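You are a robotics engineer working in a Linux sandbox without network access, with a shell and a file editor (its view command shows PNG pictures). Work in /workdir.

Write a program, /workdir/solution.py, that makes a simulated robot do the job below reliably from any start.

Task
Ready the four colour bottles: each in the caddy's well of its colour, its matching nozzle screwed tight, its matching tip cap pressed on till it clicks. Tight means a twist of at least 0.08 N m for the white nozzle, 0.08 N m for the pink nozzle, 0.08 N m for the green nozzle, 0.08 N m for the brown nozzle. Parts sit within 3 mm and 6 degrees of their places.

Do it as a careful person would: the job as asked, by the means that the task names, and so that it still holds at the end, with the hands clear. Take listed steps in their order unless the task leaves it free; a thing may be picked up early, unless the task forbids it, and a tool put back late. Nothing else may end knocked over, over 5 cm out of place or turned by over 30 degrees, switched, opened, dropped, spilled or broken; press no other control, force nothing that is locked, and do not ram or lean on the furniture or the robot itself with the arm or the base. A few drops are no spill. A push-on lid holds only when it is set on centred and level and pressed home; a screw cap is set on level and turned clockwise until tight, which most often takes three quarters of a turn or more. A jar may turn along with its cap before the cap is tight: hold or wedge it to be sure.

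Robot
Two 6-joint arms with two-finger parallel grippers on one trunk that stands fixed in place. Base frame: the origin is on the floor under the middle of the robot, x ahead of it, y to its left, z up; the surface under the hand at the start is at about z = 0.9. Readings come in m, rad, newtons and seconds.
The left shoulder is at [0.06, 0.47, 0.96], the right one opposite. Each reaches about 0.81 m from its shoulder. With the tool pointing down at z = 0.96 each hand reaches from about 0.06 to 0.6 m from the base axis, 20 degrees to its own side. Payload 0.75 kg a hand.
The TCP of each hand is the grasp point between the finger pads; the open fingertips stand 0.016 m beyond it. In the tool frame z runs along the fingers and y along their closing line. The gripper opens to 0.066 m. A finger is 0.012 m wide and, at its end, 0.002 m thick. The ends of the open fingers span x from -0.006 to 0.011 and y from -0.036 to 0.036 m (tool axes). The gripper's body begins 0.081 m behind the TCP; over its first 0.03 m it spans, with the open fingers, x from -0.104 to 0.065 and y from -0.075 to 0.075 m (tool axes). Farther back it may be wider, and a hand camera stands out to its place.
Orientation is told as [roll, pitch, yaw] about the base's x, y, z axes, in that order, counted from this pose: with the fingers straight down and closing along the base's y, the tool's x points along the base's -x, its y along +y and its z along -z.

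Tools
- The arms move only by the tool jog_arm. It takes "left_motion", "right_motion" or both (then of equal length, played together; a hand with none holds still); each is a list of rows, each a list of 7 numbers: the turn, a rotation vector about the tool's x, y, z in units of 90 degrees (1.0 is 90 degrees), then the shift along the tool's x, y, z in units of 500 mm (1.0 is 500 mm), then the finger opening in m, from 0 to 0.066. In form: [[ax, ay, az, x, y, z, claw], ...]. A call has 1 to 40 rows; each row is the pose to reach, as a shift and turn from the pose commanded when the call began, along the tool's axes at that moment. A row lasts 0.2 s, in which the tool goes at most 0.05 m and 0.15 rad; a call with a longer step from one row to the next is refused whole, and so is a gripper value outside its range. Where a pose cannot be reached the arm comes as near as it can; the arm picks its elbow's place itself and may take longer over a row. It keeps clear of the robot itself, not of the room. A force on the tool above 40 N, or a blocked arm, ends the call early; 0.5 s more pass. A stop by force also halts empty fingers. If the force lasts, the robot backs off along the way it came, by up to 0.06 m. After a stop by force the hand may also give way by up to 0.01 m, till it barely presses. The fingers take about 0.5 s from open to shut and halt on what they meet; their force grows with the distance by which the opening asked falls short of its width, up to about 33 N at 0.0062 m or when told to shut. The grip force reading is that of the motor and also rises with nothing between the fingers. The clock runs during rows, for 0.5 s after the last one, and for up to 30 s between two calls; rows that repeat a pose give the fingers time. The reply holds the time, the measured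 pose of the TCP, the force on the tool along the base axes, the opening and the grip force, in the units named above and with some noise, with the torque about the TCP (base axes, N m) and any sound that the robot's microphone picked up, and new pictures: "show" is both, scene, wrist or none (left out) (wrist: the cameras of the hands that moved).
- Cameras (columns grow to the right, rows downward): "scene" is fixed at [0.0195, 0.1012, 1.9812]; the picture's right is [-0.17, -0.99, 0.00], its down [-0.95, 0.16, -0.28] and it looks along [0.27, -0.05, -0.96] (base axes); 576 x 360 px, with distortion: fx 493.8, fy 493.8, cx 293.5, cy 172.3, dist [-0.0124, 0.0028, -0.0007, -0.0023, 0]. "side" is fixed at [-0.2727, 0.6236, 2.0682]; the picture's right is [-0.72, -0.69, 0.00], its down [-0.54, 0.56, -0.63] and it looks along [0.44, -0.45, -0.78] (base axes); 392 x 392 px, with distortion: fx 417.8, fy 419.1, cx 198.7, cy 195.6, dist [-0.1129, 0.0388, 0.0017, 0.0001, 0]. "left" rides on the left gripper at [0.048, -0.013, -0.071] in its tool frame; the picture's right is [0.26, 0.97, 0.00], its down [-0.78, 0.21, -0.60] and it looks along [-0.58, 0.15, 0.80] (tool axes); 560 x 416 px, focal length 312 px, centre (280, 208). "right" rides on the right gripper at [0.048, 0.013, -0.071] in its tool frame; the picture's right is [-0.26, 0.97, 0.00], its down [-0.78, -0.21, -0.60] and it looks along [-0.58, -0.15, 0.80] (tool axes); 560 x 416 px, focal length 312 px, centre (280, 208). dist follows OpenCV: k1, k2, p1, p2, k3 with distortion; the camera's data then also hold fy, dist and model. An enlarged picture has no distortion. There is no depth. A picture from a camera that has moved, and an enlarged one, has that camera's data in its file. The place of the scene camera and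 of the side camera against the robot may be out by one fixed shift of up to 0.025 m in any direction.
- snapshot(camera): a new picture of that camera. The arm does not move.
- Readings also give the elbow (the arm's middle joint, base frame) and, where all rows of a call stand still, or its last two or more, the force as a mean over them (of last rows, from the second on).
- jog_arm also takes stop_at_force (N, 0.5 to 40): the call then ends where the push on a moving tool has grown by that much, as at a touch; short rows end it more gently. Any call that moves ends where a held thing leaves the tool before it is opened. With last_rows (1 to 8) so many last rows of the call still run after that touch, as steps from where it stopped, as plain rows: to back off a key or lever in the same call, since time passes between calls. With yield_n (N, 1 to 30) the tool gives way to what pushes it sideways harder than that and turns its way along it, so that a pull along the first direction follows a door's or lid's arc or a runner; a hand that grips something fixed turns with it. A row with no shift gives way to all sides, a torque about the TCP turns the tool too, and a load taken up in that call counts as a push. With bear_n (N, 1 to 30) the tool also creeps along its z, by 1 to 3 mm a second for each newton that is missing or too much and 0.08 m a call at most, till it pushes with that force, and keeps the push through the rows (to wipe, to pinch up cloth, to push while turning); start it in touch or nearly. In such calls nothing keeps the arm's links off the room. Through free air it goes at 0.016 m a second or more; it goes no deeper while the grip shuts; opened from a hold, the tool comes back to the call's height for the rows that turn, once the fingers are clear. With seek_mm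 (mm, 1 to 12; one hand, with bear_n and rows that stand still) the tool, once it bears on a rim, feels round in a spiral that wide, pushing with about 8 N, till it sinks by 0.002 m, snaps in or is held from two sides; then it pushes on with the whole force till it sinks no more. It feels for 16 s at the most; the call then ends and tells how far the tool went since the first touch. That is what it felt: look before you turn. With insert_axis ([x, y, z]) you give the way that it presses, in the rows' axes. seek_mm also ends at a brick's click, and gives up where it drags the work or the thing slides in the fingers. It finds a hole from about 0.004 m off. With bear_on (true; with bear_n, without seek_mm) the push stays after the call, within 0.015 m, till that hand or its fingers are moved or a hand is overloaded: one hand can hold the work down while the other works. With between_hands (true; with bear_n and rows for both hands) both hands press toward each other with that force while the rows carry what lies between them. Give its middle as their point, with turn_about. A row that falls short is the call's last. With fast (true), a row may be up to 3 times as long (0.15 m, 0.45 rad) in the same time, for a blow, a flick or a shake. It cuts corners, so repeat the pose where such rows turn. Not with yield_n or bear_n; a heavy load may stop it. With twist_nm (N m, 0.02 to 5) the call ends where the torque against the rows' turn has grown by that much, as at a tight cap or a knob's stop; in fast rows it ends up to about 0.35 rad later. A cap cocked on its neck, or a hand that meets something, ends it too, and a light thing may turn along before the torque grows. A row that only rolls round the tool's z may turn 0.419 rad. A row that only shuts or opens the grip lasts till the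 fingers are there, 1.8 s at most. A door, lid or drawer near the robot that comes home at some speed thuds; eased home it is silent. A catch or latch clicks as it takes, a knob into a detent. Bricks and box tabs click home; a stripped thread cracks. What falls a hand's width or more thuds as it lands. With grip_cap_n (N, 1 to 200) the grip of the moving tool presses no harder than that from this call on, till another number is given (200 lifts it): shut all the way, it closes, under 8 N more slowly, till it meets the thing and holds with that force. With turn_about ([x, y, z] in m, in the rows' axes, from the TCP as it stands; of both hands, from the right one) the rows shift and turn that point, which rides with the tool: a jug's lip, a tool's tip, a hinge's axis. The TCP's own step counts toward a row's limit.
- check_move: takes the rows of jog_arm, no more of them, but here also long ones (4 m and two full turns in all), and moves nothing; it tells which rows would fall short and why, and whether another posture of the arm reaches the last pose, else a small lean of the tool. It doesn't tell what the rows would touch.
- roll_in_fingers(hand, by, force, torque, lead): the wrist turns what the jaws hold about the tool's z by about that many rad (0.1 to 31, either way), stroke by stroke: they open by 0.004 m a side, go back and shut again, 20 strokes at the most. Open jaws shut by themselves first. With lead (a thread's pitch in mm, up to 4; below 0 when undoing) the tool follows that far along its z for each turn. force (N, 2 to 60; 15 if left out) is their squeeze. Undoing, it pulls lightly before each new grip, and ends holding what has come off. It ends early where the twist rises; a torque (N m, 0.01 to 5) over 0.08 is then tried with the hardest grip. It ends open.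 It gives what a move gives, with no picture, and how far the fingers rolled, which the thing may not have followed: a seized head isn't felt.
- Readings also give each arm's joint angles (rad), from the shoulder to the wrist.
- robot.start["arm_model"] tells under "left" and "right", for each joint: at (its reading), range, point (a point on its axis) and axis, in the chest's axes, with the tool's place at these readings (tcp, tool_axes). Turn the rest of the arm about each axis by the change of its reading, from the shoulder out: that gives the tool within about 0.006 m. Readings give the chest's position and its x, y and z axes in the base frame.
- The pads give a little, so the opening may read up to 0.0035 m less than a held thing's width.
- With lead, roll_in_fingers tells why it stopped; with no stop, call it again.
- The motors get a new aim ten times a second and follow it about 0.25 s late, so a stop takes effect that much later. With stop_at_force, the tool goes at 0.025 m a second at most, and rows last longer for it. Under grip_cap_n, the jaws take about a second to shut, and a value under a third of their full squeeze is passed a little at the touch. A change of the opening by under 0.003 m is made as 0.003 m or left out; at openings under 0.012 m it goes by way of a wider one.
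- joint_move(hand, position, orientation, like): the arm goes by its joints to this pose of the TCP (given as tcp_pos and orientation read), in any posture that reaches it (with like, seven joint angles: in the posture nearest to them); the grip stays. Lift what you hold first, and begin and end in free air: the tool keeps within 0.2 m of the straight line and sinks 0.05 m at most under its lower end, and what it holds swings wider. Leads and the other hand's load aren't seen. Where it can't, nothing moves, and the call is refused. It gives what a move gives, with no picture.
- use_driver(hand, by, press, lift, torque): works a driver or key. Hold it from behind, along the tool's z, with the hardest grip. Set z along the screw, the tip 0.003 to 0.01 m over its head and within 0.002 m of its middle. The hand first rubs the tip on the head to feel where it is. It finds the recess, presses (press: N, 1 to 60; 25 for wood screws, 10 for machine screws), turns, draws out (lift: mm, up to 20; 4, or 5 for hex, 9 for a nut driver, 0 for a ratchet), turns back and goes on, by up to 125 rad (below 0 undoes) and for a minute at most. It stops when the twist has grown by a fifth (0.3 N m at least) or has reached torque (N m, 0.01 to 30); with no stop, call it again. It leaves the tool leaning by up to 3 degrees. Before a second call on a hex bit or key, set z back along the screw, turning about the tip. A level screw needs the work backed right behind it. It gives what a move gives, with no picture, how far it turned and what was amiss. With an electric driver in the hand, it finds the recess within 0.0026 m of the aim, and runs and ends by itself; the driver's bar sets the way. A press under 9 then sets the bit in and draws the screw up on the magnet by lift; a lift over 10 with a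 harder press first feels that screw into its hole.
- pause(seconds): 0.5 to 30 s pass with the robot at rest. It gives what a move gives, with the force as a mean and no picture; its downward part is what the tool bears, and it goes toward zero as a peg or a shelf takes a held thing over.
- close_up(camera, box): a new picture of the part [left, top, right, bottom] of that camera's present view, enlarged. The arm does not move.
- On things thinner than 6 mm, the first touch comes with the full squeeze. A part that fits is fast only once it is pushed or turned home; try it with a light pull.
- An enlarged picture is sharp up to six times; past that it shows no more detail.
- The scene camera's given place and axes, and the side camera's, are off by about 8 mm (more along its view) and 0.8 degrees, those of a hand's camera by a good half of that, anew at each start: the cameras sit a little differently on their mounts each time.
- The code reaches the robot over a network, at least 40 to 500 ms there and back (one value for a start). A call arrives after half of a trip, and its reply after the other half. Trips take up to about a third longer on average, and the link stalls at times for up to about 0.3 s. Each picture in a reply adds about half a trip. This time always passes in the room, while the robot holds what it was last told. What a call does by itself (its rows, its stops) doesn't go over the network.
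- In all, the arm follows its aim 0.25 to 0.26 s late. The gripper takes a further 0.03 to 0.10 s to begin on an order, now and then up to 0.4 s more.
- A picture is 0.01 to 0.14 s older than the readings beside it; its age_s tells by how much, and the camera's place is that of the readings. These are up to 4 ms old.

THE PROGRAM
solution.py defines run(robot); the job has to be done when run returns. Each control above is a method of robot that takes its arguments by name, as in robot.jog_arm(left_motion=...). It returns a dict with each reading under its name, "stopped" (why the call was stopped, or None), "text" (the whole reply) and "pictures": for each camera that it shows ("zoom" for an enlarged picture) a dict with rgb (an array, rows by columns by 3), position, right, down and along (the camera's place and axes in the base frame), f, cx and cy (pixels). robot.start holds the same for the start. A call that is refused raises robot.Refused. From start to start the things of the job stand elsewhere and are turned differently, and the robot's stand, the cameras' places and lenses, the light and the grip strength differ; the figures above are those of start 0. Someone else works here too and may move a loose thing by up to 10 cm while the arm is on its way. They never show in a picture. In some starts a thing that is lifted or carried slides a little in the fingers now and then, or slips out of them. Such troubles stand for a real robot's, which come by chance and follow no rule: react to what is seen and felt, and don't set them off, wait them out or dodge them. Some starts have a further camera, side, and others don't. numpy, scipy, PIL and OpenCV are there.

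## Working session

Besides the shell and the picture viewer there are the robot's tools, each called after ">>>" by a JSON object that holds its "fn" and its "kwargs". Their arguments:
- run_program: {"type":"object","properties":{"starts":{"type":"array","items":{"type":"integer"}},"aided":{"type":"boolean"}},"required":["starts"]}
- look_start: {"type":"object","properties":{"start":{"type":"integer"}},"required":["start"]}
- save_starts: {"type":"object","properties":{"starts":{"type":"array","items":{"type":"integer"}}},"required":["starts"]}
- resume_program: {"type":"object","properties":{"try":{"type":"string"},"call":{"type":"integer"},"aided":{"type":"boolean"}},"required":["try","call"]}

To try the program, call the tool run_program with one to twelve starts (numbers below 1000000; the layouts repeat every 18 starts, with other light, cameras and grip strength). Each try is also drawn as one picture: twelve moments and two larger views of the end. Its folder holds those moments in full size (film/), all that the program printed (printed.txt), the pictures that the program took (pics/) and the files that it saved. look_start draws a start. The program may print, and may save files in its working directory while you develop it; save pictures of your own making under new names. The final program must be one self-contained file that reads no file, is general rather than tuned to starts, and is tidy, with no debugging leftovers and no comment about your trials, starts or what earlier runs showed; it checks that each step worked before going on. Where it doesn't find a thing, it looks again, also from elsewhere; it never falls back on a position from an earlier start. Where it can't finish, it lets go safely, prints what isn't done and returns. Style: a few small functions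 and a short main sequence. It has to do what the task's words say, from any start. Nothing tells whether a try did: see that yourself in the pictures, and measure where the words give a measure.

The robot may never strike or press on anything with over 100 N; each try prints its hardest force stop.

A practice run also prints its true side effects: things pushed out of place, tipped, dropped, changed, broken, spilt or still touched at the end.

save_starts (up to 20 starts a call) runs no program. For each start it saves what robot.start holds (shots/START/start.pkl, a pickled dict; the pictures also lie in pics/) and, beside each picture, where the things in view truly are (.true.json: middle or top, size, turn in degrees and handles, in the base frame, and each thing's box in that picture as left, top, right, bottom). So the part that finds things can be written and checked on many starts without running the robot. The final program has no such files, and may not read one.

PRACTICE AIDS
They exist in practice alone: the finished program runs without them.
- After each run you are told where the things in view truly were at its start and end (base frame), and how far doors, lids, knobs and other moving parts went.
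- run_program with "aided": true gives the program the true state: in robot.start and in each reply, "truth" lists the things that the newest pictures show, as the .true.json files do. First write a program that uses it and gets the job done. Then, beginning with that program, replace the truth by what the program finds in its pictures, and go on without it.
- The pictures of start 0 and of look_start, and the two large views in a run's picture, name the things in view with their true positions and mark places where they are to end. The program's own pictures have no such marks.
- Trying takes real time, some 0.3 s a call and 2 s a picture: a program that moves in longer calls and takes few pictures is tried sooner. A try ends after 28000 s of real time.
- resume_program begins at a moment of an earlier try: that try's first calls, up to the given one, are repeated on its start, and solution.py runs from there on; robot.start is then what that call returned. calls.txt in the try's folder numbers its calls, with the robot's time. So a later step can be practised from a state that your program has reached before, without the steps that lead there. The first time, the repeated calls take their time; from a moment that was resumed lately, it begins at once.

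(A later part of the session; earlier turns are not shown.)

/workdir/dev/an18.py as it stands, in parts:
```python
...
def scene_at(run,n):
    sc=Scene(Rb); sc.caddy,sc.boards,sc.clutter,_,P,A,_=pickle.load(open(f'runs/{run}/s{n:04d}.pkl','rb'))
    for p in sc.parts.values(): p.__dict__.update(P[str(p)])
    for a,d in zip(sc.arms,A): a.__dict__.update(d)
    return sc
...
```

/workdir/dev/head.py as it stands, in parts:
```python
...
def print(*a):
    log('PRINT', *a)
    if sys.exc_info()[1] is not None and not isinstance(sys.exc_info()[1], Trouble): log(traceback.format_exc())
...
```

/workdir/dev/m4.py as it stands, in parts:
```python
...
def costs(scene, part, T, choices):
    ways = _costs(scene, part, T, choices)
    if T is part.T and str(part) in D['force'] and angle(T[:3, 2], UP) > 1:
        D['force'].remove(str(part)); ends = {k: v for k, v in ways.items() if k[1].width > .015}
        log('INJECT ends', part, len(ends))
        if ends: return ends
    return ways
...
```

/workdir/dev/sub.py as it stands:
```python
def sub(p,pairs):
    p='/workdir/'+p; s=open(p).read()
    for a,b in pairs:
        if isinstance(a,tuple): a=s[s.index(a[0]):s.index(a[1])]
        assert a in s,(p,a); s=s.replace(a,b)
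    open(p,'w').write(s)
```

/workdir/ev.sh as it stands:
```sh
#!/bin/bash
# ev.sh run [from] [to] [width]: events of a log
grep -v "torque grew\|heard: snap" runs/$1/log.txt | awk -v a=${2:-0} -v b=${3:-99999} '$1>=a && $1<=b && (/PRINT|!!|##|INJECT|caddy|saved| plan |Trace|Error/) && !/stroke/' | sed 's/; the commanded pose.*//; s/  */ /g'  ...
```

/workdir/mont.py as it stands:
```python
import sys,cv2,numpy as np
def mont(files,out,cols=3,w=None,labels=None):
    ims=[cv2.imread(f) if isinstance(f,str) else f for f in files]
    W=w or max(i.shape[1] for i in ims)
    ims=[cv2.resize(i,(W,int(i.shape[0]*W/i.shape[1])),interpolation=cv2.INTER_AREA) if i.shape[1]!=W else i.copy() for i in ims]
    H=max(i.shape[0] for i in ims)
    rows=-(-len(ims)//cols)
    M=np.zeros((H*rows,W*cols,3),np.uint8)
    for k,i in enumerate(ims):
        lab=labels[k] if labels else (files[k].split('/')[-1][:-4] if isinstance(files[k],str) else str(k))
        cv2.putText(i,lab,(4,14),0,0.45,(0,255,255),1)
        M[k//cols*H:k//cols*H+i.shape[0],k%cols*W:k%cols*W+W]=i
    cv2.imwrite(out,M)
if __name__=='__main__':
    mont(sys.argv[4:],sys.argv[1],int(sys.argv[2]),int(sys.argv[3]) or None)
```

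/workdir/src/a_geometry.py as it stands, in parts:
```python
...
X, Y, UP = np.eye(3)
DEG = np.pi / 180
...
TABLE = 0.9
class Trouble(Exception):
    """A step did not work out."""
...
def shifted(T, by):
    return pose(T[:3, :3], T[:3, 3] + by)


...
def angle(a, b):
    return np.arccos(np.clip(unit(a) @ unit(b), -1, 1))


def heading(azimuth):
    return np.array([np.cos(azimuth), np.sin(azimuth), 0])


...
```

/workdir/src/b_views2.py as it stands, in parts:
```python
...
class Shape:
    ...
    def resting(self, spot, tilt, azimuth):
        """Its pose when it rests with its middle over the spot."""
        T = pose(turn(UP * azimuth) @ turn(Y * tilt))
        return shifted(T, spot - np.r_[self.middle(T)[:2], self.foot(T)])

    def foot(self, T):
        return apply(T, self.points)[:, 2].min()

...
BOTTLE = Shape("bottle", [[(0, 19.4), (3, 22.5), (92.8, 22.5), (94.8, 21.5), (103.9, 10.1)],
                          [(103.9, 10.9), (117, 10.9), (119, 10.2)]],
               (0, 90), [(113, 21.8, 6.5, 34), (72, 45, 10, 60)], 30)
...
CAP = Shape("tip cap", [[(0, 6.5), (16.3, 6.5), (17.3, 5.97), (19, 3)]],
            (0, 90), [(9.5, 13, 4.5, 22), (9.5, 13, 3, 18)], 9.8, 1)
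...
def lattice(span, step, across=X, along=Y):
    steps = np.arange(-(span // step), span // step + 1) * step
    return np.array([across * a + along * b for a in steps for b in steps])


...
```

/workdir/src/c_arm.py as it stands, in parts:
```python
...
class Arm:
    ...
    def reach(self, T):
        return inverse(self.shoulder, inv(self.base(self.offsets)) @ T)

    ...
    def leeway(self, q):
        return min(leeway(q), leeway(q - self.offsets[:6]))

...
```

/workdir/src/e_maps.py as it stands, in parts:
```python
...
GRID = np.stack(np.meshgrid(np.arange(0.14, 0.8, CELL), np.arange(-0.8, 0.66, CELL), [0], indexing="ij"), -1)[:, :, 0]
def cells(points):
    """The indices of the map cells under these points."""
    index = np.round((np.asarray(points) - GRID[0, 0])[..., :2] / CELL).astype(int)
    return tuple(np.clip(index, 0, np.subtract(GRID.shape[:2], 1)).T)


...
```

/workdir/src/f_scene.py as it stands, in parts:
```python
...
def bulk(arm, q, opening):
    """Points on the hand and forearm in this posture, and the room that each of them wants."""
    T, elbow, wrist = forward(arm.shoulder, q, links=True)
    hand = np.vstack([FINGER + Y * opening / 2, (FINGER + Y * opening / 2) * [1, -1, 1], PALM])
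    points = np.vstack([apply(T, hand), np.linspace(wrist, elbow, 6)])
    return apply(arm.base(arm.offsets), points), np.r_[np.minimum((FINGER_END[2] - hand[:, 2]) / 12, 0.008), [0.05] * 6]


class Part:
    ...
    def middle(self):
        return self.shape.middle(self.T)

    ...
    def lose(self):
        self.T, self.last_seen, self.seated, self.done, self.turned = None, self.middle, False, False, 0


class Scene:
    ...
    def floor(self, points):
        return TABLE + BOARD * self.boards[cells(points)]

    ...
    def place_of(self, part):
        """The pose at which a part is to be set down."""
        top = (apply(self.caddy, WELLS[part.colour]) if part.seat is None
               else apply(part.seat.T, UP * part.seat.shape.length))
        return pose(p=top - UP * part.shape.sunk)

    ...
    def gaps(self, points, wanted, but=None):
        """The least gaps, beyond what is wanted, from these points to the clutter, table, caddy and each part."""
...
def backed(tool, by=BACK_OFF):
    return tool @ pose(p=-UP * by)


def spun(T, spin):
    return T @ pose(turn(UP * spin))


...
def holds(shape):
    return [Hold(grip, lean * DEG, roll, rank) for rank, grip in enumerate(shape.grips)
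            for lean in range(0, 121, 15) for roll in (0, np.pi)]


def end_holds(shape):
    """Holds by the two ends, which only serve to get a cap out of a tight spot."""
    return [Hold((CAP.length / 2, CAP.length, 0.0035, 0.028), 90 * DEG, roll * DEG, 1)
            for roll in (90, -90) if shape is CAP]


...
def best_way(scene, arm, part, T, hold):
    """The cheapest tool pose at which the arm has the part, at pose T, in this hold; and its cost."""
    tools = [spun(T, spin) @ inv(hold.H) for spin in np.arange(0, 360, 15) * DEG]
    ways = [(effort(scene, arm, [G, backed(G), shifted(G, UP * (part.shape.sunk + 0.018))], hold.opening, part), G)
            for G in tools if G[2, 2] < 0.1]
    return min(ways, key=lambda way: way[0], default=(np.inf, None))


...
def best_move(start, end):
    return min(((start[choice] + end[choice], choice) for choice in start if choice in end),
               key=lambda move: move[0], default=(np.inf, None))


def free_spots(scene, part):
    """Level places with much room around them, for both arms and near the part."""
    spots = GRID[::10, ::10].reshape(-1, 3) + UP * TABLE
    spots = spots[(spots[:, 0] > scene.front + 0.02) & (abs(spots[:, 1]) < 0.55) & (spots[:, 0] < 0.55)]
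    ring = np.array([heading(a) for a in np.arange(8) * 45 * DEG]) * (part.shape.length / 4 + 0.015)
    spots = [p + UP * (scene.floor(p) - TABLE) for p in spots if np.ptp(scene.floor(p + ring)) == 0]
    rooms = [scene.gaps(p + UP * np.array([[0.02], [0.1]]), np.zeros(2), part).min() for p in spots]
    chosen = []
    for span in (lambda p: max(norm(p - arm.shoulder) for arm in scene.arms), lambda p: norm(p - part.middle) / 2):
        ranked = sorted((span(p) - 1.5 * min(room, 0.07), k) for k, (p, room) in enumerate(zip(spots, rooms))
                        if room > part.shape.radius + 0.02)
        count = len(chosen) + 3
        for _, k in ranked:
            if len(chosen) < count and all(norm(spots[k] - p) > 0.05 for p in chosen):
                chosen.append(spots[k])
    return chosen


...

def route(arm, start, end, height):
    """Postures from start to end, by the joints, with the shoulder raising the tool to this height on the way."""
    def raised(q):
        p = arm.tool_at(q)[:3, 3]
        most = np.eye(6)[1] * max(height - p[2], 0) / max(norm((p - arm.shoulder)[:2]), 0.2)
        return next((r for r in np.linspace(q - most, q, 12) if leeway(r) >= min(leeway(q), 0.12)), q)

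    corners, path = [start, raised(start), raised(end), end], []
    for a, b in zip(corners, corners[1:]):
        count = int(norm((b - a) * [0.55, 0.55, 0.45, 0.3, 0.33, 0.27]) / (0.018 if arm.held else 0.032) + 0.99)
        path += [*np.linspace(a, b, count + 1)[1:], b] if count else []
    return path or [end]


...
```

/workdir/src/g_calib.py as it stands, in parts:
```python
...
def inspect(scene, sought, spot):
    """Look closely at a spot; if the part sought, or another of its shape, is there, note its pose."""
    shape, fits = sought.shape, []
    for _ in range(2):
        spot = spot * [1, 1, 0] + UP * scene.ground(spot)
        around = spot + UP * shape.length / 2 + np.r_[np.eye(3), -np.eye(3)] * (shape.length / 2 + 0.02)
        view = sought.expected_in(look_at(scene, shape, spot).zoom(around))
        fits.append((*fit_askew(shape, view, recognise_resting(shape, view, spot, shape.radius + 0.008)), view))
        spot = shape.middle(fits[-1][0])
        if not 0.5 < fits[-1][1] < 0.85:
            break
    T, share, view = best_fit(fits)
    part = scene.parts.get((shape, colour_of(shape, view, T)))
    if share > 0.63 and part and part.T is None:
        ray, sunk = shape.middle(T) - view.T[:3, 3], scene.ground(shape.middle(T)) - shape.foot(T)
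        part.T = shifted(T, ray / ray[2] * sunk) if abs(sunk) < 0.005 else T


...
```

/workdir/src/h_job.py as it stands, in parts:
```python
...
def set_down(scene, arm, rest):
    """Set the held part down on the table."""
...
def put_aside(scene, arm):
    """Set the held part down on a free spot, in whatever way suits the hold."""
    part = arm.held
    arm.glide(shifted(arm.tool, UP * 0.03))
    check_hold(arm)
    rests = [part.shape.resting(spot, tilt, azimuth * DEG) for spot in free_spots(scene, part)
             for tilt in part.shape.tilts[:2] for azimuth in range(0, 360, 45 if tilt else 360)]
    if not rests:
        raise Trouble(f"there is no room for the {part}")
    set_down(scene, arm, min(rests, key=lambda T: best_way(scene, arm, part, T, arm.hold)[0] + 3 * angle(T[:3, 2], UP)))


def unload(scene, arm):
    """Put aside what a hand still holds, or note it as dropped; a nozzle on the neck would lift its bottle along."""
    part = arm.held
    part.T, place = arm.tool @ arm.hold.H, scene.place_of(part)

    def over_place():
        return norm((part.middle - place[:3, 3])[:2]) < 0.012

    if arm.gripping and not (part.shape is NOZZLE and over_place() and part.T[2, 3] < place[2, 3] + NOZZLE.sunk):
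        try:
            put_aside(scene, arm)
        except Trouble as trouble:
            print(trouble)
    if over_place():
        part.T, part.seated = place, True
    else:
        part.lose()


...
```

>>> {"fn": "run_program", "kwargs": {"starts": [100,103,36], "aided": true}}

```text
start 100: the program ran to its end; ended at 1555 s after 674 calls; force stops 0; side effects: none; picture: runs/057_start100/film.png
truly, at the start (base frame, m): colour caddy middle [0.424, -0.042, 0.921], turned -92.0 degrees; white squeeze bottle middle [0.45, 0.19, 0.967], turned -100.0 degrees; pink squeeze bottle middle [0.36, 0.19, 0.967], turned -92.0 degrees; green squeeze bottle middle [0.365, 0.266, 0.967], turned 54.0 degrees; brown squeeze bottle middle [0.439, 0.257, 0.967], turned 107.0 degrees; white nozzle middle [0.372, -0.357, 0.923], turned 89.0 degrees; pink nozzle middle [0.326, -0.299, 0.923], turned 142.0 degrees; green nozzle middle [0.497, -0.333, 0.915], turned -131.0 degrees; brown nozzle middle [0.437, -0.31, 0.93], turned -90.0 degrees; white tip cap middle [0.396, -0.293, 0.914], turned -35.0 degrees; pink tip cap middle [0.297, -0.386, 0.906], turned -28.0 degrees; green tip cap middle [0.541, -0.277, 0.906], turned -111.0 degrees; brown tip cap middle [0.408, -0.359, 0.914], turned 81.0 degrees; nozzle board middle [0.405, -0.335, 0.907], turned -90.0 degrees; digital scale tare button middle [0.594, 0.43, 0.919], slid to -0.0 (shut 0.0, open 0.002); bottle board middle [0.405, 0.235, 0.904], turned -90.0 degrees
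truly, at the end (base frame, m): colour caddy middle [0.423, -0.042, 0.921], turned -92.0 degrees; white squeeze bottle middle [0.434, 0.06, 0.971], turned -125.0 degrees; pink squeeze bottle middle [0.432, -0.008, 0.971], turned -104.0 degrees; green squeeze bottle middle [0.429, -0.076, 0.971], turned 73.0 degrees; brown squeeze bottle middle [0.426, -0.145, 0.971], turned -80.0 degrees; white nozzle middle [0.434, 0.06, 1.041], turned 17.0 degrees; pink nozzle middle [0.432, -0.008, 1.041], turned 10.0 degrees; green nozzle middle [0.429, -0.076, 1.041], turned -28.0 degrees; brown nozzle middle [0.426, -0.145, 1.041], turned 56.0 degrees; white tip cap middle [0.434, 0.06, 1.062], turned -156.0 degrees; pink tip cap middle [0.432, -0.008, 1.062], turned 179.0 degrees; green tip cap middle [0.541, -0.277, 0.906], turned -111.0 degrees; brown tip cap middle [0.426, -0.145, 1.062], turned 157.0 degrees; nozzle board middle [0.405, -0.335, 0.907], turned -90.0 degrees; nozzle cap middle [0.604, -0.582, 1.061], turned -70.0 degrees; bottle board middle [0.405, 0.235, 0.904], turned -90.0 degrees
truly, parts that move: digital scale tare button slides from 0 (shut) to 2 (open) mm: -0 at the start, -0 to -0 on the way, -0 at the end
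undone: ['green tip cap']

start 103: the program ran to its end; ended at 1645 s after 719 calls; force stops 0; side effects: none; picture: runs/057_start103/film.png
truly, at the start (base frame, m): colour caddy middle [0.392, 0.061, 0.921], turned -114.0 degrees; white squeeze bottle middle [0.43, 0.286, 0.967], turned -140.0 degrees; pink squeeze bottle middle [0.355, 0.288, 0.967], turned -94.0 degrees; green squeeze bottle middle [0.359, 0.378, 0.967], turned -86.0 degrees; brown squeeze bottle middle [0.449, 0.375, 0.967], turned -78.0 degrees; white nozzle middle [0.411, -0.256, 0.923], turned 180.0 degrees; pink nozzle middle [0.558, -0.39, 0.915], turned 48.0 degrees; green nozzle middle [0.537, -0.262, 0.915], turned 120.0 degrees; brown nozzle middle [0.437, -0.21, 0.93], turned -90.0 degrees; white tip cap middle [0.374, -0.19, 0.914], turned -173.0 degrees; pink tip cap middle [0.479, -0.225, 0.914], turned -37.0 degrees; green tip cap middle [0.333, -0.279, 0.914], turned 5.0 degrees; brown tip cap middle [0.371, -0.239, 0.914], turned -25.0 degrees; nozzle board middle [0.405, -0.235, 0.907], turned -90.0 degrees; colour bottle leaflet middle [0.631, 0.03, 1.033], turned -90.0 degrees; bottle board middle [0.402, 0.332, 0.904], turned -92.0 degrees
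truly, at the end (base frame, m): colour caddy middle [0.392, 0.06, 0.921], turned -114.0 degrees; white squeeze bottle middle [0.439, 0.151, 0.971], turned 74.0 degrees; pink squeeze bottle middle [0.412, 0.089, 0.971], turned -99.0 degrees; green squeeze bottle middle [0.385, 0.027, 0.971], turned -149.0 degrees; brown squeeze bottle middle [0.357, -0.036, 0.971], turned -139.0 degrees; white nozzle middle [0.439, 0.151, 1.041], turned -118.0 degrees; pink nozzle middle [0.412, 0.089, 1.041], turned 43.0 degrees; green nozzle middle [0.385, 0.027, 1.041], turned -17.0 degrees; brown nozzle middle [0.357, -0.036, 1.041], turned -160.0 degrees; white tip cap middle [0.439, 0.151, 1.062], turned -167.0 degrees; pink tip cap middle [0.412, 0.089, 1.062], turned -154.0 degrees; green tip cap middle [0.385, 0.027, 1.062], turned 94.0 degrees; brown tip cap middle [0.357, -0.036, 1.062], turned -87.0 degrees; bottle board middle [0.402, 0.331, 0.904], turned -92.0 degrees; nozzle cap middle [0.604, -0.482, 1.061], turned -70.0 degrees; nozzle board middle [0.405, -0.235, 0.907], turned -90.0 degrees
truly, parts that move: digital scale tare button slides from 0 (shut) to 2 (open) mm: -0 at the start, -0 to -0 on the way, -0 at the end
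undone: []

start 36: the program ran to its end; ended at 1726 s after 780 calls; force stops 0; side effects: none; picture: runs/057_start36/film.png
truly, at the start (base frame, m): colour caddy middle [0.389, -0.008, 0.921], turned -96.0 degrees; white squeeze bottle middle [0.4, 0.24, 0.967], turned -100.0 degrees; pink squeeze bottle middle [0.31, 0.24, 0.967], turned -92.0 degrees; green squeeze bottle middle [0.33, 0.321, 0.967], turned -8.0 degrees; brown squeeze bottle middle [0.4, 0.33, 0.967], turned -76.0 degrees; white nozzle middle [0.395, -0.31, 0.93], turned -90.0 degrees; pink nozzle middle [0.247, -0.298, 0.911], turned -168.0 degrees; green nozzle middle [0.324, -0.461, 0.915], turned 114.0 degrees; brown nozzle middle [0.387, -0.26, 0.93], turned -90.0 degrees; white tip cap middle [0.343, -0.282, 0.914], turned -55.0 degrees; pink tip cap middle [0.265, -0.093, 0.906], turned 117.0 degrees; green tip cap middle [0.478, -0.271, 0.906], turned 73.0 degrees; brown tip cap middle [0.315, -0.31, 0.917], turned -90.0 degrees; nozzle board middle [0.355, -0.285, 0.907], turned -90.0 degrees; colour bottle leaflet middle [0.585, 0.013, 1.033], turned -89.0 degrees; bottle board middle [0.355, 0.285, 0.904], turned -90.0 degrees
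truly, at the end (base frame, m): colour caddy middle [0.388, -0.009, 0.921], turned -96.0 degrees; white squeeze bottle middle [0.405, 0.092, 0.971], turned -37.0 degrees; pink squeeze bottle middle [0.399, 0.025, 0.971], turned -134.0 degrees; green squeeze bottle middle [0.392, -0.043, 0.971], turned -17.0 degrees; brown squeeze bottle middle [0.385, -0.111, 0.971], turned -86.0 degrees; white nozzle middle [0.405, 0.092, 1.041], turned -82.0 degrees; pink nozzle middle [0.399, 0.025, 1.041], turned 41.0 degrees; green nozzle middle [0.392, -0.043, 1.041], turned 85.0 degrees; brown nozzle middle [0.385, -0.111, 1.041], turned 44.0 degrees; white tip cap middle [0.405, 0.092, 1.062], turned -172.0 degrees; pink tip cap middle [0.399, 0.025, 1.062], turned -180.0 degrees; green tip cap middle [0.392, -0.043, 1.062], turned 167.0 degrees; brown tip cap middle [0.385, -0.111, 1.062], turned -82.0 degrees; nozzle cap middle [0.554, -0.532, 1.061], turned -70.0 degrees; nozzle board middle [0.354, -0.286, 0.907], turned -90.0 degrees; bottle board middle [0.355, 0.285, 0.904], turned -90.0 degrees
truly, parts that move: digital scale tare button slides from 0 (shut) to 2 (open) mm: -0 at the start, -0 to -0 on the way, -0 at the end
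undone: []
```

```bash
cd /workdir; ./ev.sh 057_start100 | tail -30; grep "green tip cap" runs/057_start100/log.txt | head -5; ls runs/057_start100/s0*.pkl | tail -8; echo; ./ev.sh 057_start103 | tail -14; grep "white tip cap" runs/057_start103/log.txt | head -20; echo; ./ev.sh 057_start36 | grep "PRINT\|!!\|## MOVED"; cat off.py; grep -n "print" runs/056_start103/printed.txt | head
```

```text
 289 701 ## RAISED brown bottle [0.425, -0.146, 0.975] tilt 3
 307 735 == saved ready_nozzle brown nozzle True
 307 735 plan green nozzle right lean 60 roll 1 None
 365 867 ## RAISED green bottle [0.428, -0.077, 0.975] tilt 1
 390 910 == saved ready_nozzle green nozzle True
 390 910 plan pink nozzle right lean 45 roll 1 None
 446 1043 ## RAISED pink bottle [0.431, -0.007, 0.975] tilt 1
 485 1112 == saved ready_nozzle pink nozzle True
 485 1112 plan white nozzle right lean 60 roll 0 None
 566 1292 == saved ready_nozzle white nozzle True
 566 1292 plan brown tip cap right lean 90 roll 0 None
 599 1363 == saved ready_cap brown tip cap True
 599 1363 PRINT there is no way to move the green tip cap
 599 1363 PRINT there is no way to move the green tip cap
 599 1363 PRINT there is no way to move the green tip cap
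 599 1363 == saved ready_cap green tip cap False
 599 1363 plan pink tip cap right lean 90 roll 1 None
 635 1450 == saved ready_cap pink tip cap True
 635 1450 plan white tip cap right lean 90 roll 0 None
 670 1530 == saved ready_cap white tip cap True
 670 1530 PRINT there is no way to move the green tip cap
 670 1530 PRINT there is no way to move the green tip cap
 670 1530 PRINT there is no way to move the green tip cap
 670 1530 == saved ready_cap green tip cap False
 670 1530 PRINT there is no way to move the green tip cap
 670 1530 PRINT there is no way to move the green tip cap
 670 1530 PRINT there is no way to move the green tip cap
 670 1530 == saved ready_cap green tip cap False
 674 1554 == saved park True
 674 1554 PRINT Not done: green tip cap
 599  1363  PRINT there is no way to move the green tip cap
 599  1363  PRINT there is no way to move the green tip cap
 599  1363  PRINT there is no way to move the green tip cap
 599  1363  == saved ready_cap green tip cap False
 670  1530  PRINT there is no way to move the green tip cap
runs/057_start100/s0307.pkl
runs/057_start100/s0390.pkl
runs/057_start100/s0485.pkl
runs/057_start100/s0566.pkl
runs/057_start100/s0599.pkl
runs/057_start100/s0635.pkl
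runs/057_start100/s0670.pkl
runs/057_start100/s0674.pkl

 568 1289 plan brown tip cap right lean 90 roll 0 None
 595 1346 == saved ready_cap brown tip cap True
 595 1346 plan green tip cap right lean 90 roll 1 None
 606 1370 !! jog_arm stopped in row 12 (right hand): the held thing left the tool
 606 1370 PRINT the right arm was stopped in row 12 (right hand): the held thing left the tool
 616 1383 plan green tip cap right lean 90 roll 1 None
 641 1436 == saved ready_cap green tip cap True
 641 1436 plan pink tip cap right lean 75 roll 0 None
 666 1493 == saved ready_cap pink tip cap True
 666 1493 plan white tip cap right lean 60 roll 0 [ 0. 0. 1. 0.36 -0.16 0.908]
 685 1566 plan white tip cap left lean 45 roll 1 None
 716 1636 == saved ready_cap white tip cap True
 719 1645 == saved park True
 719 1645 PRINT All four bottles are ready.
 666  1493  plan white tip cap right lean 60 roll 0 [ 0.     0.     1.     0.36  -0.16   0.908]
 669  1532  observe white tip cap share 1.00 moved [0.2 0.4 0.6] 0.2deg est-truth [5.6 5.2 0.1] z0.9150 tilt 90/90
 675  1541  hold white tip cap share 1.00 moved [ 0.2  0.  -0.3] 0.2deg est-truth [ 4.8  4.9 -0.2] z0.9440 tilt 90/90
 679  1556  hold white tip cap share 0.99 moved [0.4 0.2 0.3] 0.5deg est-truth [5.  5.9 0.6] z0.9370 tilt 0/0
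 685  1566  plan white tip cap left lean 45 roll 1 None
 691  1589  observe white tip cap share 1.00 moved [-2.4 -0.5  0.9] 0.2deg est-truth [2.6 4.5 0.4] z0.9180 tilt 0/0
 698  1600  hold white tip cap share 0.97 moved [ 0.7 -0.4  1.2] 1.0deg est-truth [ 3.3  4.2 -0.1] z0.9390 tilt 1/1
 703  1618  hold white tip cap share 0.97 moved [-0.3 -0.5  0.1] 0.6deg est-truth [-0.8  5.9 -0.1] z1.0880 tilt 1/1
 716  1636  == saved ready_cap white tip cap True

 319 732 PRINT the green nozzle is no longer where it was
 780 1726 PRINT All four bottles are ready.
import glob,pickle,sys,json
src=''.join(open(f).read() for f in sorted(glob.glob('/workdir/src/[a-y]_*.py')))
exec(compile(src,'lib','exec'))
np.set_printoptions(precision=4, suppress=True, linewidth=220)
from mont import mont
def log(*a): pass
def unpack(p):
    v=View(p,p["T"]); v.rgb=p["rgb"]; v.free=p['free'].astype(np.float32); return v
def load(run):
    A,m=pickle.load(open(f'/workdir/runs/{run}/state.pkl','rb'))
    m['V']=[unpack(p) for p in m['V']]; m['Z']={k:unpack(p) for k,p in m['Z'].items()}; m['arms']=A
    return m
def bgr(im): return np.clip(im,0,255).astype(np.uint8)[...,::-1].copy()
def drawn(view, items, text=''):
    im = bgr(view.rgb)
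    for shape, T in items:
        for q in np.clip(shape.outline(view, T)[1], -9, 2000): cv2.circle(im, (int(q[0] * 4) - 2, int(q[1] * 4) - 2), 6, (0, 255, 255), -1, cv2.LINE_AA, 2)
    cv2.putText(im,text,(4,400),0,1,(0,0,255),2)
    return im
SH={'bottle':BOTTLE,'nozzle':NOZZLE,'cap':CAP}
```

```bash
cd /workdir && cat > dev/an30.py <<'E'
import sys; sys.path.insert(0,'/workdir/dev')
from an18 import *
import time
def why(sc,p):
    print(p, p.middle, p.T[:3,2], 'floor', sc.floor(p.middle), 'foot', p.shape.foot(p.T), 'clutter', [l[cells(p.middle)] for l in sc.clutter])
    usual=holds(p.shape)
    start=costs(sc,p,p.T,itertools.product(sc.arms,usual+end_holds(p.shape)))
    end=costs(sc,p,sc.place_of(p),itertools.product(sc.arms,usual))
    f=lambda d:[(a.side[0],round(h.lean/DEG),int(h.H[1,1]<0),round(h.width*1e3),round(h.opening*1e3),round(c,1)) for (a,h),c in d.items()]
    print('start',f(start)); print('end',f(end))
    print('spots',np.array(free_spots(sc,p)))
    return start,end
if __name__=='__main__':
    sc=scene_at(sys.argv[1],int(sys.argv[2])); p=sc.parts[CAP,sys.argv[3]]
    why(sc,p)
    arm=sc.arms[0]
    for h in holds(CAP)[:18]+end_holds(CAP):
        out=[]
        for spin in np.arange(0,360,15)*DEG:
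            G=spun(p.T,spin)@inv(h.H)
            if G[2,2]<.1:
                tools=[G,backed(G),shifted(G,UP*(CAP.sunk+.018))]
                sl=min(arm.leeway(arm.reach(T)) for T in tools)
                g=sc.gaps(*bulk(arm,arm.reach(G),h.opening),p)
                out.append((round(sl,2),round(angle(G[:3,2],-UP)/DEG),(g[:3]*1e3).round().tolist()))
        print(round(h.lean/DEG),int(h.H[1,1]<0),sorted(out,reverse=True)[:3])
E
python3 dev/an30.py 057_start100 670 green; python3 dev/an30.py 057_start103 666 white | head -5
```

```text
green tip cap [ 0.5418 -0.2754  0.9021] [0.3366 0.9382 0.0801] floor 0.9 foot 0.894898567964393 clutter [np.float32(0.029575197), np.float64(1.050362736678411)]
start []
end [('r', 15, 0, 13, 22, np.float64(2.0)), ('r', 15, 1, 13, 22, np.float64(1.8)), ('r', 30, 0, 13, 22, np.float64(1.7)), ('r', 30, 1, 13, 22, np.float64(1.7)), ('r', 45, 0, 13, 22, np.float64(2.0)), ('r', 45, 1, 13, 22, np.float64(2.0)), ('r', 60, 0, 13, 22, np.float64(2.1)), ('r', 60, 1, 13, 22, np.float64(2.1)), ('r', 75, 0, 13, 22, np.float64(2.1)), ('r', 75, 1, 13, 22, np.float64(2.2)), ('r', 90, 0, 13, 22, np.float64(2.6)), ('r', 90, 1, 13, 22, np.float64(2.6)), ('r', 15, 0, 13, 18, np.float64(4.2)), ('r', 15, 1, 13, 18, np.float64(4.0)), ('r', 30, 0, 13, 18, np.float64(3.7)), ('r', 30, 1, 13, 18, np.float64(3.7)), ('r', 45, 0, 13, 18, np.float64(4.0)), ('r', 45, 1, 13, 18, np.float64(4.1)), ('r', 60, 0, 13, 18, np.float64(4.3)), ('r', 60, 1, 13, 18, np.float64(4.3)), ('r', 75, 0, 13, 18, np.float64(4.5)), ('r', 75, 1, 13, 18, np.float64(4.6)), ('r', 90, 0, 13, 18, np.float64(5.3)), ('r', 90, 1, 13, 18, np.float64(5.5)), ('l', 45, 0, 13, 22, np.float64(2.3)), ('l', 45, 1, 13, 22, np.float64(2.5)), ('l', 60, 0, 13, 22, np.float64(2.2)), ('l', 60, 1, 13, 22, np.float64(2.1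)), ('l', 75, 0, 13, 22, np.float64(2.2)), ('l', 75, 1, 13, 22, np.float64(2.2)), ('l', 90, 0, 13, 22, np.float64(2.6)), ('l', 90, 1, 13, 22, np.float64(2.6)), ('l', 45, 0, 13, 18, np.float64(4.3)), ('l', 45, 1, 13, 18, np.float64(4.5)), ('l', 60, 0, 13, 18, np.float64(4.3)), ('l', 60, 1, 13, 18, np.float64(4.3)), ('l', 75, 0, 13, 18, np.float64(4.5)), ('l', 75, 1, 13, 18, np.float64(4.6)), ('l', 90, 0, 13, 18, np.float64(5.3)), ('l', 90, 1, 13, 18, np.float64(5.5))]
spots [[ 0.34   0.     0.9  ]
 [ 0.34   0.06   0.9  ]
 [ 0.34  -0.06   0.9  ]
 [ 0.54  -0.32   0.9  ]
 [ 0.46  -0.28   0.908]
 [ 0.46  -0.34   0.908]]
0 0 [(np.float64(-0.35), 85, [-62.0, -285.0, -46.0]), (np.float64(-0.35), 85, [-62.0, -296.0, -46.0]), (np.float64(-0.36), 85, [-58.0, -234.0, -49.0])]
0 1 [(np.float64(-0.35), 85, [-62.0, -285.0, -46.0]), (np.float64(-0.35), 85, [-62.0, -296.0, -46.0]), (np.float64(-0.36), 85, [-58.0, -234.0, -49.0])]
15 0 [(np.float64(-0.3), 95, [-50.0, -324.0, -56.0]), (np.float64(-0.3), 91, [-61.0, -324.0, -64.0]), (np.float64(-0.3), 88, [-65.0, -303.0, -69.0])]
15 1 [(np.float64(-0.3), 95, [-47.0, -403.0, -53.0]), (np.float64(-0.3), 91, [-52.0, -339.0, -62.0]), (np.float64(-0.3), 88, [-56.0, -310.0, -70.0])]
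30 0 [(np.float64(-0.3), 90, [-70.0, -332.0, -64.0]), (np.float64(-0.3), 83, [-68.0, -279.0, -51.0]), (np.float64(-0.3), 75, [-69.0, -241.0, -30.0])]
30 1 [(np.float64(-0.3), 90, [-64.0, -338.0, -64.0]), (np.float64(-0.3), 83, [-52.0, -277.0, -49.0]), (np.float64(-0.3), 75, [-52.0, -231.0, -25.0])]
45 0 [(np.float64(0.26), 61, [-52.0, -132.0, -14.0]), (np.float64(0.24), 71, [-52.0, -209.0, -23.0]), (np.float64(0.16), 82, [-52.0, -271.0, -60.0])]
45 1 [(np.float64(0.19), 82, [-47.0, -270.0, -60.0]), (np.float64(0.15), 52, [-48.0, -43.0, -13.0]), (np.float64(0.11), 71, [-49.0, -202.0, -22.0])]
60 0 [(np.float64(0.53), 56, [-50.0, -88.0, -13.0]), (np.float64(0.53), 44, [-52.0, -42.0, -14.0]), (np.float64(0.48), 69, [-46.0, -183.0, -18.0])]
60 1 [(np.float64(0.41), 82, [-38.0, -268.0, -60.0]), (np.float64(0.35), 34, [-36.0, -33.0, 3.0]), (np.float64(0.26), 95, [-38.0, -373.0, -52.0])]
75 0 [(np.float64(0.71), 39, [-48.0, -39.0, -7.0]), (np.float64(0.7), 53, [-35.0, -71.0, -18.0]), (np.float64(0.66), 25, [-52.0, -30.0, 1.0])]
75 1 [(np.float64(0.54), 82, [-16.0, -307.0, -45.0]), (np.float64(0.48), 13, [-34.0, -18.0, 25.0]), (np.float64(0.41), 68, [-16.0, -193.0, -16.0])]
90 0 [(np.float64(0.76), 68, [14.0, -205.0, -13.0]), (np.float64(0.72), 24, [-15.0, -28.0, 22.0]), (np.float64(0.71), 9, [-30.0, -16.0, 33.0])]
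90 1 [(np.float64(0.72), 9, [-32.0, -16.0, 37.0]), (np.float64(0.63), 83, [4.0, -317.0, -22.0]), (np.float64(0.63), 68, [7.0, -207.0, -12.0])]
105 0 [(np.float64(0.74), 21, [-22.0, -20.0, 52.0]), (np.float64(0.69), 85, [21.0, -326.0, -28.0]), (np.float64(0.66), 21, [-37.0, -19.0, 61.0])]
105 1 [(np.float64(0.73), 21, [-10.0, -20.0, 50.0]), (np.float64(0.69), 85, [21.0, -329.0, 9.0]), (np.float64(0.67), 21, [-10.0, -19.0, 68.0])]
120 0 [(np.float64(0.73), 35, [-10.0, -21.0, 76.0]), (np.float64(0.59), 35, [-2.0, -23.0, 69.0]), (np.float64(0.57), 40, [-6.0, -33.0, 76.0])]
120 1 [(np.float64(0.73), 35, [19.0, -21.0, 72.0]), (np.float64(0.58), 40, [21.0, -33.0, 76.0]), (np.float64(0.58), 35, [18.0, -23.0, 63.0])]
90 0 [(np.float64(0.72), 24, [-22.0, -15.0, 30.0]), (np.float64(0.71), 9, [-28.0, -11.0, 37.0]), (np.float64(0.64), 68, [3.0, -161.0, -14.0])]
90 0 [(np.float64(0.76), 68, [3.0, -318.0, -17.0]), (np.float64(0.71), 24, [-14.0, -15.0, 15.0]), (np.float64(0.63), 9, [-27.0, -11.0, 36.0])]
white tip cap [ 0.3794 -0.1852  0.9145] [ 0.9895  0.1445 -0.0004] floor 0.908 foot 0.908 clutter [np.float32(0.11230078), np.float64(1.0231114759754663)]
start [('r', 60, 0, 13, 22, np.float64(30.8)), ('r', 60, 1, 13, 22, np.float64(14.0)), ('r', 75, 0, 13, 22, np.float64(15.2)), ('r', 75, 1, 13, 22, np.float64(1.8)), ('r', 90, 0, 13, 22, np.float64(1.0)), ('r', 90, 1, 13, 22, np.float64(1.1)), ('r', 105, 0, 13, 22, np.float64(1.9)), ('r', 105, 1, 13, 22, np.float64(1.9)), ('r', 120, 0, 13, 22, np.float64(3.7)), ('r', 120, 1, 13, 22, np.float64(3.7)), ('r', 60, 0, 13, 18, np.float64(33.3)), ('r', 60, 1, 13, 18, np.float64(17.5)), ('r', 75, 0, 13, 18, np.float64(16.2)), ('r', 75, 1, 13, 18, np.float64(3.4)), ('r', 90, 0, 13, 18, np.float64(3.3)), ('r', 90, 1, 13, 18, np.float64(3.4)), ('r',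 105, 0, 13, 18, np.float64(3.6)), ('r', 105, 1, 13, 18, np.float64(3.6)), ('r', 120, 0, 13, 18, np.float64(4.1)), ('r', 120, 1, 13, 18, np.float64(4.1)), ('r', 90, 0, 19, 28, np.float64(3.4)), ('r', 90, 0, 19, 28, np.float64(3.4))]
end [('l', 15, 0, 13, 22, np.float64(1.3)), ('l', 15, 1, 13, 22, np.float64(1.3)), ('l', 30, 0, 13, 22, np.float64(1.7)), ('l', 30, 1, 13, 22, np.float64(1.7)), ('l', 45, 0, 13, 22, np.float64(2.0)), ('l', 45, 1, 13, 22, np.float64(2.0)), ('l', 60, 0, 13, 22, np.float64(2.1)), ('l', 60, 1, 13, 22, np.float64(2.1)), ('l', 75, 0, 13, 22, np.float64(2.1)), ('l', 75, 1, 13, 22, np.float64(2.2)), ('l', 90, 0, 13, 22, np.float64(2.6)), ('l', 90, 1, 13, 22, np.float64(2.6)), ('l', 15, 0, 13, 18, np.float64(3.5)), ('l', 15, 1, 13, 18, np.float64(3.5)), ('l', 30, 0, 13, 18, np.float64(3.7)), ('l', 30, 1, 13, 18, np.float64(3.7)), ('l', 45, 0, 13, 18, np.float64(4.1)), ('l', 45, 1, 13, 18, np.float64(4.1)), ('l', 60, 0, 13, 18, np.float64(4.3)), ('l', 60, 1, 13, 18, np.float64(4.3)), ('l', 75, 0, 13, 18, np.float64(4.5)), ('l', 75, 1, 13, 18, np.float64(4.6)), ('l', 90, 0, 13, 18, np.float64(5.3)), ('l', 90, 1, 13, 18, np.float64(5.5))]
spots [[ 0.46   0.     0.9  ]
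 [ 0.34  -0.1    0.9  ]
```

```bash
cd /workdir && cat > dev/an31.py <<'E'
import sys; sys.path.insert(0,'/workdir/dev')
from an18 import *
import time
sc=scene_at(sys.argv[1],int(sys.argv[2])); p=sc.parts[CAP,sys.argv[3]]
usual=holds(p.shape)
start=costs(sc,p,p.T,itertools.product(sc.arms,usual+end_holds(p.shape)))
end=costs(sc,p,sc.place_of(p),itertools.product(sc.arms,usual))
print('front',sc.front,'caddy',sc.caddy[:3,3])
def val(spot):
    rest=p.shape.resting(spot,0,0)
    return best_move(start,costs(sc,p,rest,start))[0], best_move(costs(sc,p,rest,end),end)[0]
for s in free_spots(sc,p):
    t=time.time(); print(s,np.round(val(s),1), '%.1fs'%(time.time()-t))
xs=np.arange(.24,.53,.04); ys=np.arange(.24,-.3,-.04)
print('     ',*['%6.2f'%y for y in ys])
for x in xs[::-1]:
    row=[]
    for y in ys:
        s=np.array([x,y,0]); s[2]=sc.floor(s)
        room=sc.gaps(s+UP*np.array([[.02],[.1]]),np.zeros(2),p).min()
        row.append('     .' if room<.0265 or x<sc.front+.02 else '%6.1f'%sum(val(s)))
    print('%.2f'%x,*row)
E
time python3 dev/an31.py 057_start103 666 white; ls dev
```

```text
front 0.30400000000000016 caddy [0.3928 0.0663 0.942 ]
[0.46 0.   0.9 ] [inf inf] 0.8s
[ 0.34 -0.1   0.9 ] [ inf 19.3] 0.8s
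[ 0.36  -0.16   0.908] [40.3  4.1] 0.7s
[ 0.4   -0.2    0.908] [40.3  inf] 0.6s
[ 0.36  -0.24   0.908] [40.3  inf] 0.6s
[ 0.44  -0.16   0.908] [61.1  inf] 0.7s
        0.24   0.20   0.16   0.12   0.08   0.04  -0.00  -0.04  -0.08  -0.12  -0.16  -0.20  -0.24  -0.28
0.52      .      .      .      .      .      .      .      .      .      .      .    inf    inf    inf
0.48    inf      .      .      .      .      .    inf      .      .    inf    inf    inf    inf    inf
0.44    inf      .      .      .      .      .      .      .      .    inf    inf    inf    inf    inf
0.40      .      .      .      .      .      .      .      .      .    inf    inf    inf    inf    inf
0.36    inf    inf      .      .      .      .      .      .      .    inf   44.4   51.8    inf    inf
0.32      .      .      .      .      .      .      .      .      .      .      .      .      .      .
0.28      .      .      .      .      .      .      .      .      .      .      .      .      .      .
0.24      .      .      .      .      .      .      .      .      .      .      .      .      .      .
__pycache__
an1.py
an10.py
an11.py
an12.py
an13.py
an14.py
an15.py
an16.py
an17.py
an18.py
an19.py
an2.py
an20.py
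an21.py
an22.py
an23.py
an24.py
an25.py
an26.py
an27.py
an28.py
an29.py
an3.py
an30.py
an31.py
an32.py
an33.py
an34.py
an35.py
an36.py
an4.py
an5.py
an6.py
an7.py
an8.py
an9.py
base.py
e1.py
e10.py
e11.py
e12.py
e2.py
e3.py
e4.py
e5.py
e6.py
e7.py
e8.py
e9.py
fing.py
fit.py
fits.py
head.py
lint.py
m1.py
m2.py
m3.py
m4.py
ph.py
prof.py
setup.py
strokes.py
sub.py
t1.py
x1.py
x2.py
x3.py
x4.py
x5.py
x6.py
x7.py
x8.py
real	0m24.647s
user	0m23.996s
sys	0m0.102s
```

```bash
cd /workdir && for r in runs/05[3457]_start*; do n=${r##*start}; echo -n "$r L$((n%18)) "; grep "saved ready_nozzle.*True" $r/log.txt | tail -1 | awk '{printf "%s ", $1}'; grep "saved ready_cap.*True" $r/log.txt | awk '{printf "%s ", $1}'; grep -c " plan .*\[" $r/log.txt; done; grep -h " plan .*\[" runs/05[457]*/log.txt | awk '{print $4,$5,$6}' | sort | uniq -c
```

```text
runs/053_start0 L0 704 732 757 847 0
runs/053_start10 L10 581 609 653 684 710 1
runs/053_start13 L13 530 1732 1759 1827 1
runs/053_start17 L17 646 976 1001 1055 2
runs/053_start4 L4 2
runs/053_start8 L8 635 662 690 720 0
runs/053_start9 L9 545 1537 1669 1700 1
runs/054_start0 L0 522 550 725 0
runs/054_start13 L13 1156 1195 1223 1250 0
runs/054_start17 L17 618 665 690 719 777 1
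runs/054_start19 L1 578 608 637 667 699 0
runs/054_start20 L2 572 598 627 653 681 1
runs/054_start23 L5 660 689 739 793 827 0
runs/054_start24 L6 706 760 807 841 875 0
runs/054_start25 L7 604 637 682 712 741 0
runs/054_start29 L11 611 637 668 717 743 1
runs/054_start4 L4 660 689 754 804 830 3
runs/054_start8 L8 686 714 749 781 0
runs/054_start9 L9 711 738 795 856 887 2
runs/055_start36 L0 593 726 788 852 2
runs/055_start39 L3 558 586 618 644 672 0
runs/055_start40 L4 562 589 614 666 692 3
runs/055_start44 L8 609 638 671 701 731 0
runs/055_start45 L9 611 636 662 693 723 1
runs/055_start46 L10 571 619 668 699 729 1
runs/055_start48 L12 578 606 640 670 720 2
runs/055_start49 L13 532 559 586 615 664 2
runs/055_start50 L14 576 606 634 661 698 0
runs/055_start51 L15 597 628 657 711 768 3
runs/055_start52 L16 540 567 612 682 711 1
runs/055_start53 L17 594 621 670 703 732 1
runs/057_start100 L10 566 599 635 670 0
runs/057_start103 L13 568 595 641 666 716 2
runs/057_start36 L0 609 655 681 729 777 0
      1 brown nozzle right
      2 green nozzle right
      1 green tip cap
      2 pink nozzle right
      6 pink tip cap
      9 white nozzle right
      5 white tip cap
```

```bash
cd /workdir && python3 - <<'E'
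import sys; sys.path.insert(0,'dev')
from sub import sub
sub('src/f_scene.py', [(('def free_spots(scene, part):','def route('), '''def free_spots(scene, part, count):
    """Level places with much room around them: so many for both arms, and as many near the part."""
    spots = GRID[::10, ::10].reshape(-1, 3) + UP * TABLE
    spots = spots[(spots[:, 0] > scene.front + 0.01) & (abs(spots[:, 1]) < 0.55) & (spots[:, 0] < 0.55)]
    ring = np.array([heading(a) for a in np.arange(8) * 45 * DEG]) * (part.shape.length / 4 + 0.015)
    spots = [p + UP * (scene.floor(p) - TABLE) for p in spots if np.ptp(scene.floor(p + ring)) == 0]
    rooms = [scene.gaps(p + UP * np.array([[0.02], [0.1]]), np.zeros(2), part).min() for p in spots]
    chosen = []
    for span in (lambda p: max(norm(p - arm.shoulder) for arm in scene.arms), lambda p: norm(p - part.middle) / 2):
        ranked = sorted((span(p) - 1.5 * min(room, 0.07), k) for k, (p, room) in enumerate(zip(spots, rooms))
                        if room > part.shape.radius + 0.02)
        wanted = len(chosen) + count
        for _, k in ranked:
            if len(chosen) < wanted and all(norm(spots[k] - p) > 0.085 / count ** 0.5 for p in chosen):
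                chosen.append(spots[k])
    return chosen


def rests(scene, part, tilts, count=3, step=45):
    """Poses in which a part may rest on free spots, at these tilts and turned in steps of so many degrees."""
    for spot, tilt in itertools.product(free_spots(scene, part, count), tilts):
        for azimuth in range(0, 360, step if tilt else 360):
            yield part.shape.resting(spot, tilt, azimuth * DEG)


def plan(scene, part):
    """The next move for a part: the arm, the hold, and a resting pose if it cannot go straight to its place.

    The costlier the best move so far, the more resting poses are weighed.
    """
    usual, tilts = holds(part.shape), part.shape.tilts[:1 if part.shape is BOTTLE else 2]
    start = costs(scene, part, part.T, itertools.product(scene.arms, usual + end_holds(part.shape)))
    end = costs(scene, part, scene.place_of(part), itertools.product(scene.arms, usual))
    best = *best_move(start, end), None
    for enough, *options in ((7, tilts[:1]), (12, tilts[1:]), (20, tilts, 10, 15)):
        for rest in itertools.takewhile(lambda _: best[0] > enough, rests(scene, part, *options)):
            onward = best_move(costs(scene, part, rest, end), end)[0] + 2
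            if onward + min(start.values(), default=np.inf) < best[0]:
                cost, choice = best_move(start, costs(scene, part, rest, start))
                best = min(best, (cost + onward, choice, rest), key=lambda move: move[0])
    if best[1] is None:
        part.lose()
        raise Trouble(f"there is no way to move the {part}")
    return *best[1], best[2]


def route(''')])
E
cat dev/sub.py; sed -n '/def plan/,/def travel/p' src/f_scene.py | tail -22
```

```text
def sub(p,pairs):
    p='/workdir/'+p; s=open(p).read()
    for a,b in pairs:
        if isinstance(a,tuple): a=s[s.index(a[0]):s.index(a[1])]
        assert a in s,(p,a); s=s.replace(a,b)
    open(p,'w').write(s)
                best = min(best, (cost + onward, choice, rest), key=lambda move: move[0])
    if best[1] is None:
        part.lose()
        raise Trouble(f"there is no way to move the {part}")
    return *best[1], best[2]


def route(def route(arm, start, end, height):
    """Postures from start to end, by the joints, with the shoulder raising the tool to this height on the way."""
    def raised(q):
        p = arm.tool_at(q)[:3, 3]
        most = np.eye(6)[1] * max(height - p[2], 0) / max(norm((p - arm.shoulder)[:2]), 0.2)
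        return next((r for r in np.linspace(q - most, q, 12) if leeway(r) >= min(leeway(q), 0.12)), q)

    corners, path = [start, raised(start), raised(end), end], []
    for a, b in zip(corners, corners[1:]):
        count = int(norm((b - a) * [0.55, 0.55, 0.45, 0.3, 0.33, 0.27]) / (0.018 if arm.held else 0.032) + 0.99)
        path += [*np.linspace(a, b, count + 1)[1:], b] if count else []
    return path or [end]


def travel(scene, arm, goal, opening=None):
```

```bash
cd /workdir && python3 - <<'E'
import sys; sys.path.insert(0,'dev')
from sub import sub
sub('src/f_scene.py', [('def route(def route(','def route(')])
sub('src/h_job.py', [(('    rests = [part.shape.resting(spot, tilt','def unload('), '''    poses = list(rests(scene, part, part.shape.tilts[:2]))
    if not poses:
        raise Trouble(f"there is no room for the {part}")
    set_down(scene, arm, min(poses, key=lambda T: best_way(scene, arm, part, T, arm.hold)[0] + 3 * angle(T[:3, 2], UP)))


''')])
sub('src/g_calib.py', [('''        part.T = shifted(T, ray / ray[2] * sunk) if abs(sunk) < 0.005 else T
''','''        if abs(sunk) > 0.005:
            sunk = max(scene.floor(shape.middle(T) + lattice(0.012, 0.012)).min() - shape.foot(T), 0)
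        part.T = shifted(T, ray / ray[2] * sunk)
''')])
E
grep -n "inspect tip cap" runs/057_start100/log.txt; ls runs/057_start100/d00*inspect_tip* runs/057_start100/d01*inspect_tip* 2>/dev/null
```

```text
14: 108   260  inspect tip cap brown share 0.97 moved [ 1.9  1.1 -6.7] 90.0deg est-truth [ 0.3 -0.4  0.5] z0.9140 tilt 90/90
16: 110   265  inspect tip cap green share 0.90 moved [ 1.8  2.6 -7.4] 85.4deg est-truth [ 0.8  1.6 -3.9] z0.9060 tilt 90/85
17: 113   273  inspect tip cap pink share 0.95 moved [-0.9  0.7 -2.5] 90.0deg est-truth [ 0.4 -1.3  0.5] z0.9060 tilt 90/90
18: 115   277  inspect tip cap white share 1.00 moved [-2.6 -0.2 -0.9] 89.8deg est-truth [ 0.2 -0.8  0.5] z0.9140 tilt 90/90
runs/057_start100/d0108_inspect_tip_cap_brown.jpg
runs/057_start100/d0110_inspect_tip_cap_green.jpg
runs/057_start100/d0113_inspect_tip_cap_pink.jpg
runs/057_start100/d0115_inspect_tip_cap_white.jpg
```

View /workdir/runs/057_start100/d0110_inspect_tip_cap_green.jpg

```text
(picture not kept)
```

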